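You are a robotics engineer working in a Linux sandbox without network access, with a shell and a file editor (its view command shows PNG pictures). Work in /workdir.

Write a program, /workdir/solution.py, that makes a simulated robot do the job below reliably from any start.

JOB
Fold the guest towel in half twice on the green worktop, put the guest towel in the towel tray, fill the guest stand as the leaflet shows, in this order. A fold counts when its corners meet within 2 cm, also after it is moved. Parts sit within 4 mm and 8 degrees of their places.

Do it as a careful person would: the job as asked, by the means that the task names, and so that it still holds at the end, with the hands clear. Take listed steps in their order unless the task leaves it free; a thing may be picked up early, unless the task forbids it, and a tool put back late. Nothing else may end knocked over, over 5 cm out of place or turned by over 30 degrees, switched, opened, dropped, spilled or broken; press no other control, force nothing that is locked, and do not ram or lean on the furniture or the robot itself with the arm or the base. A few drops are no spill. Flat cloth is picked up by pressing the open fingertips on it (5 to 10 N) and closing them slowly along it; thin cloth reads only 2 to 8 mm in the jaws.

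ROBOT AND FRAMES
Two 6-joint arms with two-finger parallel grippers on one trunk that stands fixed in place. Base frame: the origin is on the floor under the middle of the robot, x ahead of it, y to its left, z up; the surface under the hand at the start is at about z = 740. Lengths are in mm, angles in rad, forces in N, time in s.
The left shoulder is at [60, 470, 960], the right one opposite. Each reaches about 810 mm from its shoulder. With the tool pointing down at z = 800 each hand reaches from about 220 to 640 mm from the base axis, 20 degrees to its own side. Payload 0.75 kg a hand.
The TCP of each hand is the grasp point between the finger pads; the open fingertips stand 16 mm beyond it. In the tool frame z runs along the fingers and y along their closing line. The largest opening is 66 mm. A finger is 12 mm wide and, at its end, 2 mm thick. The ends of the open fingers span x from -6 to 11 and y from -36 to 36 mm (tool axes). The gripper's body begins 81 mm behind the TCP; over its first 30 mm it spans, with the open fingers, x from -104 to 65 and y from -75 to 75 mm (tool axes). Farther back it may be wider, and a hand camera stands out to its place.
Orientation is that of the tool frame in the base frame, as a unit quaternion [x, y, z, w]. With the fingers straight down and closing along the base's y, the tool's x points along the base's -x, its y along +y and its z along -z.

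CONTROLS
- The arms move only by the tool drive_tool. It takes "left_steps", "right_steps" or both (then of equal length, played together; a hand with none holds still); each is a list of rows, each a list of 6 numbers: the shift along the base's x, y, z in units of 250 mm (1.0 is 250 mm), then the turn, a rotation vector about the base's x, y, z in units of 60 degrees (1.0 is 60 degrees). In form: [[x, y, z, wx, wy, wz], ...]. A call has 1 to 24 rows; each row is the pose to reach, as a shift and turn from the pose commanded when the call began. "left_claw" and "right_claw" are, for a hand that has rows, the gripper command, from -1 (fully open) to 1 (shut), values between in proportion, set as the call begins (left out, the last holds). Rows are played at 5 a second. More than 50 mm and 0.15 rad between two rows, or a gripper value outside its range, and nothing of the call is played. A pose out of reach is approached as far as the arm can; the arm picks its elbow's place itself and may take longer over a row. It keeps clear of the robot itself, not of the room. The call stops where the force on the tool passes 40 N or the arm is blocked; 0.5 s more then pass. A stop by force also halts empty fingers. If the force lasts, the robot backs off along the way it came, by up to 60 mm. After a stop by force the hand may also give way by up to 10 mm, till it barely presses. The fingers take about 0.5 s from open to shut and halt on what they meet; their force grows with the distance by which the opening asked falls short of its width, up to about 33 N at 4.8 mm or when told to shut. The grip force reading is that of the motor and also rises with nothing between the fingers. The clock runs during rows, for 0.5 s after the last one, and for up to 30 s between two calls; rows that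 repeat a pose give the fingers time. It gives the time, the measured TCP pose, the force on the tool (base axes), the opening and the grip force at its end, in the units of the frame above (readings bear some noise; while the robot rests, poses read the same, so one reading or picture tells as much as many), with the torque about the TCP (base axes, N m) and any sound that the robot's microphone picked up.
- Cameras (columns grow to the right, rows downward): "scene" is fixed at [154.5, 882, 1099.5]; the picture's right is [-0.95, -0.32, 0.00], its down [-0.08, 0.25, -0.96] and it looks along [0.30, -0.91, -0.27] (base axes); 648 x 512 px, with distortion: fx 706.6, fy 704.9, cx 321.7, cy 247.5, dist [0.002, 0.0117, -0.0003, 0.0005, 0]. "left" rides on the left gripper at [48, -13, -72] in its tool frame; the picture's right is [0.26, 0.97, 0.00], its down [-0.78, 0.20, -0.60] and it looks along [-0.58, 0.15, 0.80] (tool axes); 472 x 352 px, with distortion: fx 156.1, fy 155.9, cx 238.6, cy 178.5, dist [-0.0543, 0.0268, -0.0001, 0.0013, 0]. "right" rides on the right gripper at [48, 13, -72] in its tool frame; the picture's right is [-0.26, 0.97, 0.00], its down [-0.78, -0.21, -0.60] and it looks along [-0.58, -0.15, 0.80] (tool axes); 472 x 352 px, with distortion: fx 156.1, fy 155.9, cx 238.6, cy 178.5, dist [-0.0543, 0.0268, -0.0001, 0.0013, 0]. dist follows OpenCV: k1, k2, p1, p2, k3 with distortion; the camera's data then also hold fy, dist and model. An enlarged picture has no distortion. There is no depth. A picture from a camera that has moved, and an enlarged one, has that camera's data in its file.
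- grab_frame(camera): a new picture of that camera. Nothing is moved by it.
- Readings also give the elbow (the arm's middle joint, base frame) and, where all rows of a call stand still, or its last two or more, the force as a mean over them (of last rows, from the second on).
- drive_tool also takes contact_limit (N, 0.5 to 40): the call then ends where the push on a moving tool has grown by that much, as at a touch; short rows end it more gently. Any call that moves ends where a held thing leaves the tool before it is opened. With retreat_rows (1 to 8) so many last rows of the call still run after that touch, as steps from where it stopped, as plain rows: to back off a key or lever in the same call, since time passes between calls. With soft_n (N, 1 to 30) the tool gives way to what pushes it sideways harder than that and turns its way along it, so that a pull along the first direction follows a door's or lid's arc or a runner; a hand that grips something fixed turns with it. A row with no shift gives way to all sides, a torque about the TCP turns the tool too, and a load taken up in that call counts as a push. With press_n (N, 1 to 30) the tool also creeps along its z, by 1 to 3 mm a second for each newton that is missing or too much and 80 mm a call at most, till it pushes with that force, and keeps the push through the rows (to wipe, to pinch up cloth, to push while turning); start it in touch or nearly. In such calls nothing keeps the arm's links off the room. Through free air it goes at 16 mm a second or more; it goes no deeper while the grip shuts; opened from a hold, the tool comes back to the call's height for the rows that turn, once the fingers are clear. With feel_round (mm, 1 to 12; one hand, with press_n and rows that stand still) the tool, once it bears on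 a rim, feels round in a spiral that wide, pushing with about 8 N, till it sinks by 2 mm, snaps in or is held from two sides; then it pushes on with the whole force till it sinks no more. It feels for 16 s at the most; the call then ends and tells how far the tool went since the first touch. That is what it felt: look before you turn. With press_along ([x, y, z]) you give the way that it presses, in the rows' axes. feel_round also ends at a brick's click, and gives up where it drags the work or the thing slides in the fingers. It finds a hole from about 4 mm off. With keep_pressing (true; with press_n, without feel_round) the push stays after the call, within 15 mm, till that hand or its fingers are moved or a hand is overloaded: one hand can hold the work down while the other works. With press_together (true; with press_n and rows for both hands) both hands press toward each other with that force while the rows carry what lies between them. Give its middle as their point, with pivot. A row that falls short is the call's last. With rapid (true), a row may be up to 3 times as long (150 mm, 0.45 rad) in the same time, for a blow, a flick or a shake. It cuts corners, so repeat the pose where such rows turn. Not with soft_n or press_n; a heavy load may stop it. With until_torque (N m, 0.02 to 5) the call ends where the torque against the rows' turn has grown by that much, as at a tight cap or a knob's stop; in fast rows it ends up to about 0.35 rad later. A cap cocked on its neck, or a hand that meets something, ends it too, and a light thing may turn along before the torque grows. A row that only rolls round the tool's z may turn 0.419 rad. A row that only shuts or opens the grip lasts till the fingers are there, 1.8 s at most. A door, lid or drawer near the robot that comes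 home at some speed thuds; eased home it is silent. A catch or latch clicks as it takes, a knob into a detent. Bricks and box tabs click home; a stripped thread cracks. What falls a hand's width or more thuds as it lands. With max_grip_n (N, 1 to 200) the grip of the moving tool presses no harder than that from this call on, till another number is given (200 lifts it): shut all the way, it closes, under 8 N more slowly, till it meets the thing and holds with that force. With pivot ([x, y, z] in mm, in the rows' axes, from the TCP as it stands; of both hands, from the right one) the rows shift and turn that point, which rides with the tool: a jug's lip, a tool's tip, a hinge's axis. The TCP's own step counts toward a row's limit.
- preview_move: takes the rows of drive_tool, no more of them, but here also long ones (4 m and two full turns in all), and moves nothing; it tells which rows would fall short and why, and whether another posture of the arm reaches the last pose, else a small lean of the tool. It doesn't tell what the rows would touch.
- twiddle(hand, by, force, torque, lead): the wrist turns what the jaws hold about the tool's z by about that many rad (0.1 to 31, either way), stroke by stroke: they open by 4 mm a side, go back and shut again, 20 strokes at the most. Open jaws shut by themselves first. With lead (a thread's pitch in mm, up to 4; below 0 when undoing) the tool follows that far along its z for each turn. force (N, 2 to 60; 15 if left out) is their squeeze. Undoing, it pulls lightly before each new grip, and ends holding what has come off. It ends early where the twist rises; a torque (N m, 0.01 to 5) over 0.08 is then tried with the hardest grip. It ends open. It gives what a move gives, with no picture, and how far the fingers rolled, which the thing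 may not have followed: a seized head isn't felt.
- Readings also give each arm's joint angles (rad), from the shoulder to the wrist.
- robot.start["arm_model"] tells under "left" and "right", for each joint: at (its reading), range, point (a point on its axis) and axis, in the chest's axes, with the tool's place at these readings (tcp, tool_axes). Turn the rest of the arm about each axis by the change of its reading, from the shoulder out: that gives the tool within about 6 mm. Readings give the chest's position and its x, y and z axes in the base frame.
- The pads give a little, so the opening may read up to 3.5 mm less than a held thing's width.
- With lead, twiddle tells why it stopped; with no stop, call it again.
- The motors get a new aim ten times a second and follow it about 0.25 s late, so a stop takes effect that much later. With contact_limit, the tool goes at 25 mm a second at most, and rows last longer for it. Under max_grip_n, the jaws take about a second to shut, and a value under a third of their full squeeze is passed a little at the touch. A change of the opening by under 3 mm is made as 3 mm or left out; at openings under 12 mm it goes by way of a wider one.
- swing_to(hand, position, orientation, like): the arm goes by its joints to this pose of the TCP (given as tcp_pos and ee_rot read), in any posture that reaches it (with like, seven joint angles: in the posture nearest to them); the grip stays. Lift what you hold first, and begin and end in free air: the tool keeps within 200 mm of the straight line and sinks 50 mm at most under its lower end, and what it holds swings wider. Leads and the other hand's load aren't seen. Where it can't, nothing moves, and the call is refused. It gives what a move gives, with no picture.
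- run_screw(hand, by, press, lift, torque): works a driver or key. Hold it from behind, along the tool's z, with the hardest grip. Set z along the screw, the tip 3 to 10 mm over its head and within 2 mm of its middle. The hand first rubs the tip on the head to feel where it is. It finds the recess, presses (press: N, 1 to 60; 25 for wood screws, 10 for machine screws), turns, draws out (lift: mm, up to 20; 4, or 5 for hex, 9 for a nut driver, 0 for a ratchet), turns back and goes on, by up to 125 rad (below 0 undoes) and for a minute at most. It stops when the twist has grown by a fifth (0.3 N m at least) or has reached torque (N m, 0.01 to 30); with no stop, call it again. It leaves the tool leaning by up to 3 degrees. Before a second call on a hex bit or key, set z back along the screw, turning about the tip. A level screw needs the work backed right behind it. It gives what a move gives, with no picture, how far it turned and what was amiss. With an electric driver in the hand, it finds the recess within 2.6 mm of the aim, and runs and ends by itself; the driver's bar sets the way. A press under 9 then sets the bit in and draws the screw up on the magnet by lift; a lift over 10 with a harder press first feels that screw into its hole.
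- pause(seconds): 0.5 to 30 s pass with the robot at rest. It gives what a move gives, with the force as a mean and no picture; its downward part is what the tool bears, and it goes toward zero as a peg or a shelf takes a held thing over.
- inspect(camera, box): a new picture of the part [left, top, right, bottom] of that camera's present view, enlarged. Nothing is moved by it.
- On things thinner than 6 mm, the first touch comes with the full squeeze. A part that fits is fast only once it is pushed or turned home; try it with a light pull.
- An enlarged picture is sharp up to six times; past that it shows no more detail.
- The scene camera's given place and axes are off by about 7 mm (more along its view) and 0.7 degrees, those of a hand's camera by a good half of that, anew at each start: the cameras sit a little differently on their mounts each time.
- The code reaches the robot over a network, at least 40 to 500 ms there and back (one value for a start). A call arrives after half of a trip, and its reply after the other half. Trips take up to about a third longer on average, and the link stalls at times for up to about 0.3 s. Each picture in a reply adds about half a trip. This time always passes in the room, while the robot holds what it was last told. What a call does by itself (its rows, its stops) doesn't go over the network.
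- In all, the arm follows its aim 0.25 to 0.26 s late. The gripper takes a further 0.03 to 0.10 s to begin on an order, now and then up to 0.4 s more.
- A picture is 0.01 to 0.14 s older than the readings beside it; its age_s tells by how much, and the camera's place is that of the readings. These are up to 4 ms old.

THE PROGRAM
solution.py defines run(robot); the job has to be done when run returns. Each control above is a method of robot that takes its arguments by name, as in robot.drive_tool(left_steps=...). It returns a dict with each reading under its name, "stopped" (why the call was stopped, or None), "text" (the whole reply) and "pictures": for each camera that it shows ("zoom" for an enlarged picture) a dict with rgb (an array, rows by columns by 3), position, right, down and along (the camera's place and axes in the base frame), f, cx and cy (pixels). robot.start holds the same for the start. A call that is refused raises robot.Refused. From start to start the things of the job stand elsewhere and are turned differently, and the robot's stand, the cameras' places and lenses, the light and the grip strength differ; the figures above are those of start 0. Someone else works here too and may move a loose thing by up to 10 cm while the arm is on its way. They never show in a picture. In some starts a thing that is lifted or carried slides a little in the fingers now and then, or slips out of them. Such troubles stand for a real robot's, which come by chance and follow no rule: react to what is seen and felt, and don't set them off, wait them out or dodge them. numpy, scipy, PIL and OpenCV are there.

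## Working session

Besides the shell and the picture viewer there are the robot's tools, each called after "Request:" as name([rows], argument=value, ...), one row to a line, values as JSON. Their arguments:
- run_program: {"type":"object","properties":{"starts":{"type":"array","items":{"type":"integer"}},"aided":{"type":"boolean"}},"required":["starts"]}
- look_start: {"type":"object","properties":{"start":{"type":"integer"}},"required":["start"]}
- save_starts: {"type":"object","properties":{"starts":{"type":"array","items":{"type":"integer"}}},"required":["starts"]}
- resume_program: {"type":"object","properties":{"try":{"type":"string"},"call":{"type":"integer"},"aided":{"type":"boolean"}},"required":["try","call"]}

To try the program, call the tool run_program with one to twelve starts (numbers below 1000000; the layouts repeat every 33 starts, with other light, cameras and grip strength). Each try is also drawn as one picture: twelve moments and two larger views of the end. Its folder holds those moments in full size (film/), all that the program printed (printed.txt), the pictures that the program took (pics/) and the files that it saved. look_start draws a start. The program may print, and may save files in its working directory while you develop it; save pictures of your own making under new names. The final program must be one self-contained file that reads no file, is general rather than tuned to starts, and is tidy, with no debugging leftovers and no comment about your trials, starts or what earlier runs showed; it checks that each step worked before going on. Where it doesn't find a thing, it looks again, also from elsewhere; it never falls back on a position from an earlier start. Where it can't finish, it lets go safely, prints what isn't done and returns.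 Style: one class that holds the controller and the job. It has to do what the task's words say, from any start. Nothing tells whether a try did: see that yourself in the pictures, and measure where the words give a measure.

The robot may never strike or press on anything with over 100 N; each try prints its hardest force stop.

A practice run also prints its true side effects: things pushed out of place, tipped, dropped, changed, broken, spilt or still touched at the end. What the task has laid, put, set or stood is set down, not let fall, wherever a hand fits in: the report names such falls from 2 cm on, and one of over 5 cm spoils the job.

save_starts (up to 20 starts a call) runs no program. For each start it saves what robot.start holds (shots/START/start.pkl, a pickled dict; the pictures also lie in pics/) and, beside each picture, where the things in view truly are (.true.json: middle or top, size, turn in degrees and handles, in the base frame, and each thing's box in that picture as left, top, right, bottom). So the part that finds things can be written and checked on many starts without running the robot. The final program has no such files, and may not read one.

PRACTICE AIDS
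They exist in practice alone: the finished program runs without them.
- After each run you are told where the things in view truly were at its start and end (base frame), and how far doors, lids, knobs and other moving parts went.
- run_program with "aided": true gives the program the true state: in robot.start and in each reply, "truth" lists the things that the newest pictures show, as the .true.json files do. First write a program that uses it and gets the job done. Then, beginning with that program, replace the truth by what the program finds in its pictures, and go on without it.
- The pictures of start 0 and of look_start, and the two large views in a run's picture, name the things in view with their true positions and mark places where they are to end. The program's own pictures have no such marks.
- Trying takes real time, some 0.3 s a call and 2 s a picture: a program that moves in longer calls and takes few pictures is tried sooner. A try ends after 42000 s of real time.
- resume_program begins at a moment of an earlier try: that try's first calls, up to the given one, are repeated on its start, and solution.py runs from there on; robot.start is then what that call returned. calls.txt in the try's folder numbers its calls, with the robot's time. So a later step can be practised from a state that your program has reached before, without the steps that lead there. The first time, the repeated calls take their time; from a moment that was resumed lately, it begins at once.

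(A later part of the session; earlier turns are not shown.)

```bash
cd /workdir; wc -l src/*.py; cat dev/final.sh dev/build.sh; cat src/00_head.py src/10_motion.py
```

```text
   217 src/00_head.py
   274 src/10_motion.py
   387 src/20_vision.py
    92 src/30_survey.py
   149 src/40_cloth_vision.py
   263 src/50_parts.py
   493 src/60_towel.py
    66 src/70_job.py
     4 src/90_run.py
  1945 total
#!/bin/bash
cd /workdir; cat src/[0-9]*.py | grep -v '# DEBUG$' > solution.py; python3 -c "import ast;ast.parse(open('/workdir/solution.py').read())"; grep -n 'note(\|debug\|fitted\|robot.log' solution.py
#!/bin/bash
# build.sh experiment.py [replay upto]
cd /workdir; cat src/[0-8]*.py > dev/job.py
( cat src/[0-8]*.py; echo; echo; cat dev/tl.py dev/$1; echo "
def run(robot):
    import sys; sys.path.insert(0,'/workdir/dev'); import h
    h.harness(robot,exp,${2:+'$2'}${2:+,}$3)" ) > solution.py
python3 -c "import ast;ast.parse(open('/workdir/solution.py').read())"
"""Folds the guest towel twice, lays it in the tray and fills the guest stand."""
import re
from types import SimpleNamespace as Bag

import cv2
import numpy as np
from scipy import ndimage
from scipy.spatial.transform import Rotation

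Trouble = RuntimeError         # a step that didn't work and may be tried again

HANDS = ("left", "right")
SIDES = {"left": 1, "right": -1}
OTHER = {"left": "right", "right": "left"}
UP = np.array([0.0, 0.0, 1.0])
TABLE = 740.0                  # height of the worktop
CLOTH = TABLE + 4.0            # height of the towel lying flat

# The towel, and how it is handled
LONG, SHORT = 400.0, 280.0
HALVED, QUARTERED = (201.0, 303.0), (202.0, 149.0)  # its outline from above, folded once and twice
TRAY_INSIDE = (101.0, 131.0)   # half the tray's inner size
TOWEL_TRIES = 3
INSET = 22.0                   # from a corner to where the fingers take a hem
HANGERS = {hand: np.array([385.0, 80.0 * side, 1385.0]) for hand, side in SIDES.items()}  # where it is let hang

# The arm
JOINTS = [0, 1, 3, 4, 5, 6]    # the readings that belong to real joints
HAND_LENGTH = 200.0            # wrist to TCP
ARM_LENGTH = 606.0             # shoulder to wrist, stretched
ARM_REACH = 582.0              # the part of that which is used
TIP = 16.0                     # fingertips beyond the TCP
OPEN = 66.0
JOINT_PLAY = np.array([2.0, 19.0, 6.0, 2.2, 1.5, 1.5]) / 1000
TILTS = np.arange(0, 0.8, 0.11)  # leans with which a part may be held
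ASIDE = (0, 1.2, 1.6, 1.9, 2.3, 2.7, 3.0, 3.3, 3.6, 3.9)  # how far from the aim a part is tried, one time after the other
PART_GRIP, FULL_GRIP = 22, 200
BEAM_FRONT, BEAM_TOP = 178.0, 872.0  # the robot's low crossbeam, with a margin

# How far the readings may be from the truth. For an arm: joint offsets, sag of shoulder, elbow and wrist,
# shift and turn of the hand, shift of the base. For the scene camera: shift and turn.
ARM_DOUBT = np.r_[.012, .02, .03, .03, .05, .04, .015, .015, .03, 2.5, 1.5, 1.5, .007, .007, .007, 2, 2, 2]
SCENE_DOUBT = np.r_[6, 6, 6, .009, .009, .009]
CAMERA_SLOTS = {"left": np.arange(18), "right": np.arange(18, 36), "scene": np.arange(36, 42)}

# Colours, as stretches of (log red/green, log blue/green) measured from the worktop's green
COLOURS = {
    "green": ((-.04, -.04), (.01, .01)), "pale": ((.14, .17), (.18, -.01)), "lime": ((-.02, -.24), (-.1, -.5)),
    "teal": ((-.35, .14), (-1.1, .14)), "blue": ((-.05, .45), (-.55, .78)), "purple": ((.32, .45), (.6, .85)),
    "red": ((.75, .04), (1.4, -.08)), "orange": ((.56, -.1), (.85, -.6)), "wood": ((.36, -.28), (.55, -.85)),
    "yellow": ((.28, -.6), (.42, -1.8)),
}
LABEL = {name: i for i, name in enumerate([*COLOURS, "dark", "hidden"])}

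# The view from above: its corner, its cells and their size
MAP_CORNER, MAP_SHAPE, CELL = np.array([90.0, -900.0]), (400, 840), 2.0
MAP_POINTS = np.indices(MAP_SHAPE).transpose(1, 2, 0) * CELL + MAP_CORNER

# Where the left and the right hand look from: place, yaw and tilt
SURVEY = [
    (((410, 370, 980), 0.3, 0.45), ((370, -90, 990), 0.7, 0.35)),
    (((340, 90, 980), -0.7, 0.35), ((440, -400, 980), -0.2, 0.5)),
    (((320, 220, 970), -0.1, 0.0), ((320, -170, 970), 0.2, 0.0)),
]
FURTHER_LOOKS = [
    (((300, 520, 950), 0.3, 0.0), ((500, -130, 930), 0.9, 0.45)),
    (((500, 150, 930), -0.6, 0.4), ((300, -500, 960), -0.3, 0.0)),
    (((480, 430, 930), -0.5, 0.3), ((290, -30, 930), 0.4, 0.1)),
]


def unit(v):
    v = np.asarray(v, float)
    return v / (np.linalg.norm(v, axis=-1, keepdims=True) + 1e-12)


def length(v):
    return np.linalg.norm(v, axis=-1)


def turn(rotvec):
    return cv2.Rodrigues(np.asarray(rotvec, float))[0]


def rotvec(matrix):
    return Rotation.from_matrix(matrix).as_rotvec()


def heading(angle):
    return np.array([np.cos(angle), np.sin(angle), 0.0])


def bearing(v):
    return np.arctan2(v[1], v[0])


def wrap(angle, period=2 * np.pi):
    return (angle + period / 2) % period - period / 2


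def at(xy, z):
    return np.array([xy[0], xy[1], z], float)


def tool_axes(yaw, tilt=0.0, toward=None):
    """Fingers down, camera facing `yaw`, then leaned by `tilt` toward a heading."""
    toward = yaw if toward is None else toward
    return turn(heading(toward - np.pi / 2) * tilt) @ turn(UP * yaw) @ np.diag([-1.0, 1.0, -1.0])


def ring(z, radius, half=(0, 0), middle=(0, 0)):
    """A level circle, or with `half` a rectangle with rounded corners."""
    angles = (np.arange(32) + 0.5) * np.pi / 16
    spokes = np.c_[np.cos(angles), np.sin(angles)]
    return np.c_[middle + spokes * radius + np.sign(spokes) * half, np.full(32, float(z))]


def solid(low, high, radius, half=(0, 0), top_radius=None, rounding=0.0):
    """Points whose hull is an upright cylinder, cone or box, its lower and upper edges rounded."""
    steps = np.unique(np.array([(0.08, 0.62), (0.62, 0.08)]) * rounding, axis=0)
    return np.vstack([ring(low + rise, radius - inset, half) for rise, inset in steps]
                     + [ring(high - drop, (top_radius or radius) - inset, half) for drop, inset in steps[::-1]])


def project(view, points):
    seen = (points - view.pos) @ view.rot.T
    return seen[..., :2] / np.maximum(seen[..., 2:], 5.0) * view.focal + view.centre


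def on_level(view, pixels, z):
    """Where the rays through these pixels meet the height z."""
    flat = (np.asarray(pixels, float) - view.centre) / view.focal
    rays = np.concatenate([flat, np.ones_like(flat[..., :1])], -1) @ view.rot
    return view.pos + rays * (z - view.pos[2]) / np.minimum(rays[..., 2:], -1e-3)


def to_cells(points):
    return (np.asarray(points)[..., :2] - MAP_CORNER) / CELL


def from_cells(cells):
    return np.asarray(cells) * CELL + MAP_CORNER


def sample(image, pixels, smooth=False, outside=0):
    pixels = np.asarray(pixels, np.float32)
    return cv2.remap(image, pixels, None, cv2.INTER_LINEAR if smooth else cv2.INTER_NEAREST,
                     borderMode=cv2.BORDER_CONSTANT, borderValue=outside)


def paint(shape, outlines):
    """A mask of the convex hulls of these sets of (column, row) points."""
    mask = np.zeros(shape, np.uint8)
    for points in outlines:
        hull = cv2.convexHull(np.round(np.clip(points, -4000, 4000) * 8).astype(np.int32))
        cv2.fillConvexPoly(mask, hull, 1, shift=3)
    return mask > 0


def grow(mask, cells):
    return cv2.distanceTransform((~mask).astype(np.uint8), cv2.DIST_L2, 5) <= cells


def largest(mask):
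    patches, _ = ndimage.label(mask)
    return mask & (patches == np.argmax(np.r_[0, np.bincount(patches.ravel())[1:]]))


def box_points(xs, ys, zs):
    return np.stack(np.meshgrid(xs, ys, zs), -1).reshape(-1, 3)


FINGER_POINTS = 84


def hand_shape(opening):
    """Points on the fingers, the rail, the camera and the block opposite it, in the tool frame."""
    across, outside, depth = box_points((-1, 0, 1), (0, 1), np.arange(0, 80, 13.0)).T
    finger = np.c_[across * (6 + 0.36 * depth), opening / 2 + outside * (2.5 + 0.37 * depth), TIP - depth]
    return np.vstack([finger, finger * [1, -1, 1], box_points((-32, 0, 32), np.linspace(-76, 76, 9), -81),
                      box_points((42, 65), (-28, 0, 28), (-60, -85)), box_points((-65, -90, -115), (-27, 0, 27), -92)])


def miniature(colour, x, *blends):
    return dict(colours=[colour], trim=["pale", "dark"], blends=list(blends), glossy=True,
                pieces=[solid(0, 58, 13, rounding=2.6), solid(55, 75, 10.1, rounding=1.4)],
                seat=("stand", x, 39.3, POCKET_FLOOR), pinch=(45, 14))


# The stand's pockets, in its own frame (x to the right, y to the back), and the things on the worktop. The parts
# are listed in the leaflet's order, each with its seat (on what, and where) and its pinch (how high on the part
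# and how far up the fingers).
POCKET_FLOOR, STAND_TOP = 8.0, 22.0
POCKETS = [ring(20.4, 13.8, middle=(x, 39.3)) for x in (-78, -26, 26, 78)] + [
    ring(20.4, 25.1, middle=(-68, -27)), ring(20.4, 22.1, middle=(72, -27)), ring(20.4, 3, (14.4, 24.4), (4.3, -27))]
THINGS = {
    "stand": dict(colours=["wood"], pieces=[solid(0.4, STAND_TOP, 0.5, (103.1, 62.1))], pockets=POCKETS, turns=True,
                  load=["blue", "yellow", "red", "purple", "lime", "pale", "teal", "dark"]),
    "tray": dict(colours=["pale"], pieces=[solid(2.6, 25, 12, (90, 120), 15)], turns=True, load=["orange"]),
    "blue miniature": miniature("blue", -78, "teal"),
    "yellow miniature": miniature("yellow", -26, "wood"),
    "red miniature": miniature("red", 26, "orange"),
    "purple miniature": miniature("purple", 78),
    "soap": dict(colours=["lime"], pieces=[solid(0, 28, 4.6, (11.4, 21.4), rounding=4.6)], turns=True,
                 seat=("stand", 4.3, -27, POCKET_FLOOR), pinch=(24, 5)),
    "tumbler": dict(colours=["pale", "dark"], pieces=[solid(0, 71.6, 23.1, top_radius=25.3)],
                    seat=("stand", -68, -27, POCKET_FLOOR), pinch=(56, 12)),
    "cotton pot": dict(colours=["pale"], trim=["dark"], pieces=[solid(0.2, 41.7, 20.9, top_radius=21.3)],
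                       seat=("stand", 72, -27, POCKET_FLOOR), pinch=(31, 9)),
    "tumbler cover": dict(colours=["teal"], pieces=[solid(0.3, 13.7, 28.1, top_radius=28.3)],
                          seat=("tumbler", 0, 0, 62.0), pinch=(9, 4.5)),
    "pot lid": dict(colours=["dark"], trim=["pale"], pieces=[solid(0, 13.7, 23.8)],
                    seat=("cotton pot", 0, 0, 32.0), pinch=(9, 4.5)),
}
PARTS = [name for name, form in THINGS.items() if "seat" in form]




class Job:
    def __init__(self, robot):
        self.robot = robot
        self.state = robot.start
        self.arms = {hand: self.read_arm(hand) for hand in HANDS}
        self.things = {}
        for i, (name, form) in enumerate(THINGS.items()):
            form = {"trim": [], "blends": [], "load": [], "pockets": [], "turns": False, "glossy": False, **form}
            self.things[name] = Bag(name=name, slots=42 + 3 * i + np.arange(3), base=TABLE, known=False, seated=False, moves=0,
                                    size=np.vstack(form["pieces"]).max(0) + 0.4, **form)
        self.held = {}
        # One estimate for the errors of the readings and the places (x, y, turn) of the things
        doubt = np.r_[ARM_DOUBT, ARM_DOUBT, SCENE_DOUBT, np.ones(3 * len(THINGS))]
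        self.estimate, self.spread = np.zeros(len(doubt)), np.diag(doubt ** 2)
        self.green = {}
        self.ground = self.bench = None

    # ------------------------------------------------------------------ kinematics

    def read_arm(self, hand):
        model = self.robot.start["arm_model"][hand]
        chest = np.array(self.robot.start["chest position"])
        points = np.array(model["point"])[JOINTS] + chest
        return Bag(zero=np.array(model["at"])[JOINTS], points=points, shoulder=points[1],
                   axes=unit(np.array(model["axis"])[JOINTS]), limits=np.array(model["range"])[JOINTS],
                   tcp=np.array(model["tcp"]) + chest, tool=turn(rotvec(np.array(model["tool_axes"]).T)),
                   lag=np.zeros(6), mount=np.zeros(3), looked_from=None, unreached=[])

    def chain(self, hand, q):
        """Pose of the TCP at these joint angles, and its Jacobian."""
        arm = self.arms[hand]
        rot, shift = np.eye(3), np.zeros(3)
        axes, points = np.empty((6, 3)), np.empty((6, 3))
        for i in range(6):
            axes[i], points[i] = rot @ arm.axes[i], rot @ arm.points[i] + shift
            rot = rot @ turn(arm.axes[i] * (q[i] - arm.zero[i]))
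            shift = points[i] - rot @ arm.points[i]
        tcp = rot @ arm.tcp + shift
        return tcp, rot @ arm.tool, np.vstack([np.cross(axes, tcp - points).T, axes.T])

    def solve(self, hand, pos, rot, q, chain):
        q = np.array(q, float)
        for _ in range(25):
            p, r, jac = chain(hand, q)
            scale = np.array([1, 1, 1, 200, 200, 200.0])
            miss = np.r_[pos - p, rotvec(rot @ r.T)] * scale
            if length(miss) < 0.02:
                break
            jac = jac * scale[:, None]
            step = np.linalg.solve(jac.T @ jac + 25 * np.eye(6), jac.T @ miss)
            q += step * min(1.0, 0.3 / np.abs(step).max())
            q[2] = max(q[2], 0.5)
        return q

    def joints(self, hand):
        """The joint readings, sharpened with the finer reading of the TCP."""
        rot = Rotation.from_quat(self.state[hand + "_ee_rot"]).as_matrix()
        q = np.array(self.state[hand + "_joint angles"])[JOINTS]
        p, r, jac = self.chain(hand, q)
        miss = np.array(self.state[hand + "_tcp_pos"]) - p
        return q + jac[:3].T @ np.linalg.solve(jac[:3] @ jac[:3].T + 400 * np.eye(3), miss)

    @staticmethod
    def error_model(rot, jac):
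        """The shift and turn of the hand for each of the arm's errors."""
        hinges = jac[:, [1, 2, 4]]
        load = (hinges[2] - 100 * np.cross(hinges[3:].T, rot[:, 2])[:, 2]) / [400, 300, 100]
        return np.hstack([jac, hinges * load, np.kron(np.eye(2), rot), np.eye(6)[:, :3]])

    def true_chain(self, hand, q):
        pos, rot, jac = self.chain(hand, q)
        error = self.error_model(rot, jac) @ self.estimate[CAMERA_SLOTS[hand]]
        return pos + error[:3], turn(error[3:]) @ rot, jac

    def pose(self, hand):
        return self.true_chain(hand, self.joints(hand))[:2]

    def width(self, hand):
        return self.state[hand + "_gripper_width"]

    def stretch(self, hand, pos, rot):
        return length(pos - HAND_LENGTH * rot[..., 2] - self.arms[hand].shoulder)

    def reaches(self, hand, pos, rot, most=ARM_REACH):
        """Whether the arm gets to these poses, clear of its own shoulder and of the crossbeam."""
        arm = pos - HAND_LENGTH * rot[..., 2] - self.arms[hand].shoulder
        points = pos[..., None, :] + hand_shape(OPEN)[FINGER_POINTS:] @ np.swapaxes(rot, -1, -2)
        able = (length(arm) <= most) & (length(arm[..., :2]) >= 160) & (pos[..., 0] > BEAM_FRONT + 25)
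        for failed_pos, failed_rot in self.arms[hand].unreached:
            able &= (length(pos - failed_pos) > 25) | (np.abs(rot - failed_rot).max((-1, -2)) > 0.3)
        return able & ((points[..., 0] > BEAM_FRONT) | (points[..., 2] > BEAM_TOP)).all(-1)

    def wrist_bend(self, hand, pos, rot):
        """How far the tool points below the forearm's line. Near zero the wrist can't steer."""
        arm = pos - HAND_LENGTH * rot[..., 2] - self.arms[hand].shoulder
        slope = np.arcsin(unit(arm)[..., 2]) - np.arccos(np.minimum(length(arm) / ARM_LENGTH, 1))
        return slope - np.arctan2(rot[..., 2, 2], (rot[..., :2, 2] * unit(arm[..., :2])).sum(-1))

    def outward(self, hand, pos):
        return bearing(pos[:2] - self.arms[hand].shoulder[:2])

    # ------------------------------------------------------------------ motion

    def call(self, control, **arguments):
        try:
            reply = getattr(self.robot, control)(**arguments)
        except self.robot.Refused as refusal:
            raise Trouble(f"{control} was refused: {refusal}") from refusal
        if "clock" in reply:
            self.state = reply
        return reply

    def plan_rows(self, paths, pace):
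        """Poses along the waypoints, as many for each hand, at most `pace` mm apart."""
        here = {hand: self.pose(hand) for hand in paths}
        rows = {hand: [] for hand in paths}
        for stage in zip(*paths.values()):
            legs = {}
            for hand, (pos, rot) in zip(paths, stage):
                rot = here[hand][1] if rot is None else rot
                legs[hand] = (*here[hand], pos - here[hand][0], rotvec(rot @ here[hand][1].T))
                here[hand] = (pos, rot)
            count = max(max(length(leg[2]) / pace, length(leg[3]) / 0.11) for leg in legs.values())
            count = max(1, int(np.ceil(count - 0.05)))
            for hand, (pos, rot, shift, spin) in legs.items():
                rows[hand] += [(pos + shift * k / count, turn(spin * k / count) @ rot) for k in range(1, count + 1)]
        return rows

    def commands(self, hand, poses):
        """Rows for these poses, each joint led by the slack that its friction eats."""
        arm = self.arms[hand]
        q = turned_at = self.joints(hand)
        lag = arm.lag.copy()
        base_pos, base_rot, _ = self.chain(hand, q + lag)
        rows, lags = [], []
        for pos, rot in poses:
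            q = self.solve(hand, pos, rot, q, self.true_chain)
            play = JOINT_PLAY.copy()
            play[1] *= 0.3 + 0.7 * length((pos - 140 * rot[:, 2] - arm.shoulder)[:2]) / 480
            moved = np.abs(q - turned_at) > 0.0012
            lag = np.where(moved, np.sign(q - turned_at) * play, lag)
            turned_at = np.where(moved, q, turned_at)
            p, r, _ = self.chain(hand, q + lag)
            rows.append(np.r_[(p - base_pos) / 250, rotvec(r @ base_rot.T) / np.radians(60)])
            lags.append(lag)
        return np.array(rows), lags

    def follow(self, paths, pace=30.0, hold=0, grip=None, **options):
        """Moves one or both hands through true poses."""
        paths = self.plan_rows(paths, pace)
        poses = {hand: rows + rows[-1:] * hold for hand, rows in paths.items()}
        while True:
            planned = {hand: self.commands(hand, rows[:20]) for hand, rows in poses.items()}
            steps = np.stack([np.vstack([np.zeros(6), rows]) for rows, _ in planned.values()])
            gaps = np.diff(steps, axis=1)
            parts = np.ceil(np.maximum(length(gaps[..., :3]) * 250 / 48, length(gaps[..., 3:]) * np.radians(60) / 0.14)
                            .max(0) + 1e-6).astype(int)
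            used = max(1, int((np.cumsum(parts) <= 24).sum()))
            arguments = dict(options)
            for hand, rows in zip(planned, steps):
                rows = [rows[i] + (rows[i + 1] - rows[i]) * (k + 1) / parts[i] for i in range(used) for k in range(parts[i])]
                arguments[hand + "_steps"] = np.round(rows[:24], 5).tolist()
                if grip and hand in grip:
                    arguments[hand + "_claw"] = float(np.clip(1 - 2 * grip[hand] / OPEN, -1, 1))
            reply = self.call("drive_tool", **arguments)
            short = re.search(r"out of reach.*?row (\d+).*?short by ([\d.]+) mm.*", reply["text"])
            if short:
                used = min(used, int((np.cumsum(parts) < int(short[1])).sum()) + 1)
            for hand in planned:
                self.arms[hand].lag = np.zeros(6) if reply["stopped"] or short else planned[hand][1][used - 1]
            poses = {hand: rows[used:] for hand, rows in poses.items()}
            if reply["stopped"]:
                raise Trouble(reply["stopped"])
            if short and float(short[2]) > (30 if poses[hand] else 15):
                if len(paths) == 1:
                    self.arms[hand].unreached.append(paths[hand][-1])
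                raise Trouble("a pose is out of reach")
            if not poses[hand]:
                return

    def move(self, hand, *waypoints, rot=None, grip=None, **options):
        self.follow({hand: [(np.array(p, float), rot) for p in waypoints]},
                    grip=None if grip is None else {hand: grip}, **options)

    def route(self, hand, pos, rot, height):
        """Waypoints up to a height, across and down to a pose, round the shoulder and within the wrist's roll."""
        start, start_rot = self.pose(hand)
        ends = [(at(start, max(start[2], height)), start_rot), (at(pos, max(pos[2], height)), rot)]
        middle = (ends[0][0] + ends[1][0]) / 2
        middle[0] = max(middle[0], min(320, middle[0] + 0.3 * length(start - pos)))
        yaws, tilts = [], []
        for p, r in ends:
            yaws.append(wrap(bearing(r[:, 1] + np.cross(UP, -r[:, 0])) - np.pi / 2 - self.outward(hand, p)))
            tilts.append(np.arccos(-r[2, 2]))
        if abs(yaws[0] - yaws[1]) > 1.2:
            half_way = tool_axes(self.outward(hand, middle) + np.mean(yaws), np.mean(tilts))
        else:
            half_way = turn(rotvec(rot @ start_rot.T) / 2) @ start_rot
        stages = [(ends[0], height - start[2] > 3), ((middle, half_way), length(start - pos) > 60 or abs(yaws[0] - yaws[1]) > 1.2),
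                  (ends[1], height - pos[2] > 3), ((pos, rot), True)]
        return [self.within_reach(hand, *stage) for stage, needed in stages if needed]

    def within_reach(self, hand, pos, rot):
        """The pose, leaned outward about the TCP as far as the arm needs."""
        axis = np.cross(heading(self.outward(hand, pos)), UP)
        for lean in np.arange(0, 1.3, 0.03):
            if self.stretch(hand, pos, turn(axis * lean) @ rot) <= ARM_REACH + 8:
                break
        return pos, turn(axis * lean) @ rot

    def travel(self, goals, height=TABLE + 130, hold=2, **options):
        height = max([height] + [TABLE + 105 + held.thing.pinch[0] for held in self.held.values()])
        routes = {hand: self.route(hand, *goal, height) for hand, goal in goals.items()}
        count = max(map(len, routes.values()))
        self.follow({hand: way + way[-1:] * (count - len(way)) for hand, way in routes.items()},
                    **{"pace": 45, "hold": hold, **options})

    def rest(self, *hands):
        """Takes the hands out of the way, each to its own side."""
        goals = {hand: (np.array([290, 430 * SIDES[hand], 1000.0]), tool_axes(0, 0.1)) for hand in hands}
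        for hand in hands:
            if self.joints(hand)[4] < 0 or self.joints(hand)[2] < 0.25:
                self.unwind(hand)
        goals = {hand: goal for hand, goal in goals.items() if length(goal[0] - self.pose(hand)[0]) > 25}
        if goals:
            self.travel(goals, grip={hand: OPEN for hand in goals if hand not in self.held})

    def unwind(self, hand):
        """Swings an arm that is stretched out, or whose wrist has flipped over, back into its usual posture."""
        if self.pose(hand)[0][2] < TABLE + 150:
            self.call("drive_tool", **{hand + "_steps": [[0, 0, 0.1 * row, 0, 0, 0] for row in range(1, 6)]})
        self.call("swing_to", hand=hand, position=[300, 400 * SIDES[hand], 1080], orientation=[0, 1, 0, 0],
                  like=[0.2, -0.4, 0, 2.0, 0, 1.4, 0.2])
        self.arms[hand].lag = np.zeros(6)

    def nudged(self, hand, pos, rot, beyond):
        """A pose close to a nearby one that spares the big joints small moves, in which they would stick and jump.

        The wrist makes up for them, so that the point `beyond` mm under the TCP still gets to its place.
        """
        q = self.joints(hand)
        here, here_rot, jac = self.true_chain(hand, q)
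        spin, lever, scale = rotvec(rot @ here_rot.T), -beyond * UP, np.array([1, 1, 0.3, 35, 35, 35])
        miss = np.r_[pos - here + np.cross(spin, lever), spin] * scale
        jac = np.vstack([jac[:3] + np.cross(jac[3:].T, lever).T, jac[3:]]) * scale[:, None]
        step = np.linalg.lstsq(jac, miss, 1e-3)[0]
        going_on = step[1] * self.arms[hand].lag[1] > 0
        free = np.abs(step) >= [0.006, 0.0015 if going_on else 0.005, 0.012, 0, 0, 0]
        step[:] = 0
        step[free] = np.linalg.lstsq(jac[:, free], miss, 1e-3)[0]
        return self.true_chain(hand, q + step)[:2]

    def settle(self, goals, within=1.0, tries=3, beyond=TIP, **options):
        """Corrects until the point `beyond` mm under each TCP rests where these poses would have it."""
        for _ in range(tries):
            off = {}
            for hand, (pos, rot) in goals.items():
                here, here_rot = self.pose(hand)
                spin = rotvec(rot @ here_rot.T)
                if length((pos - here - np.cross(spin, beyond * UP)) * [1, 1, 0.4]) > within or length(spin) > 0.05:
                    off[hand] = [self.nudged(hand, pos, rot, beyond) if length(spin) < 0.1 else (pos, rot)]
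            if not off:
                return
            self.follow(off, **{"pace": 5, "hold": 1, **options})

    def stay(self, hands, rows=2, grip=None, shifts=None, **options):
        """A call whose rows stand still, after a small shift at the most: for the fingers, or for pressing."""
        for hand in hands:
            options[hand + "_steps"] = [np.r_[shifts[hand] / 250 if shifts else np.zeros(3), 0, 0, 0].tolist()] * rows
            if grip is not None:
                options[hand + "_claw"] = float(np.clip(1 - 2 * grip / OPEN, -1, 1))
        return self.call("drive_tool", **options)
```

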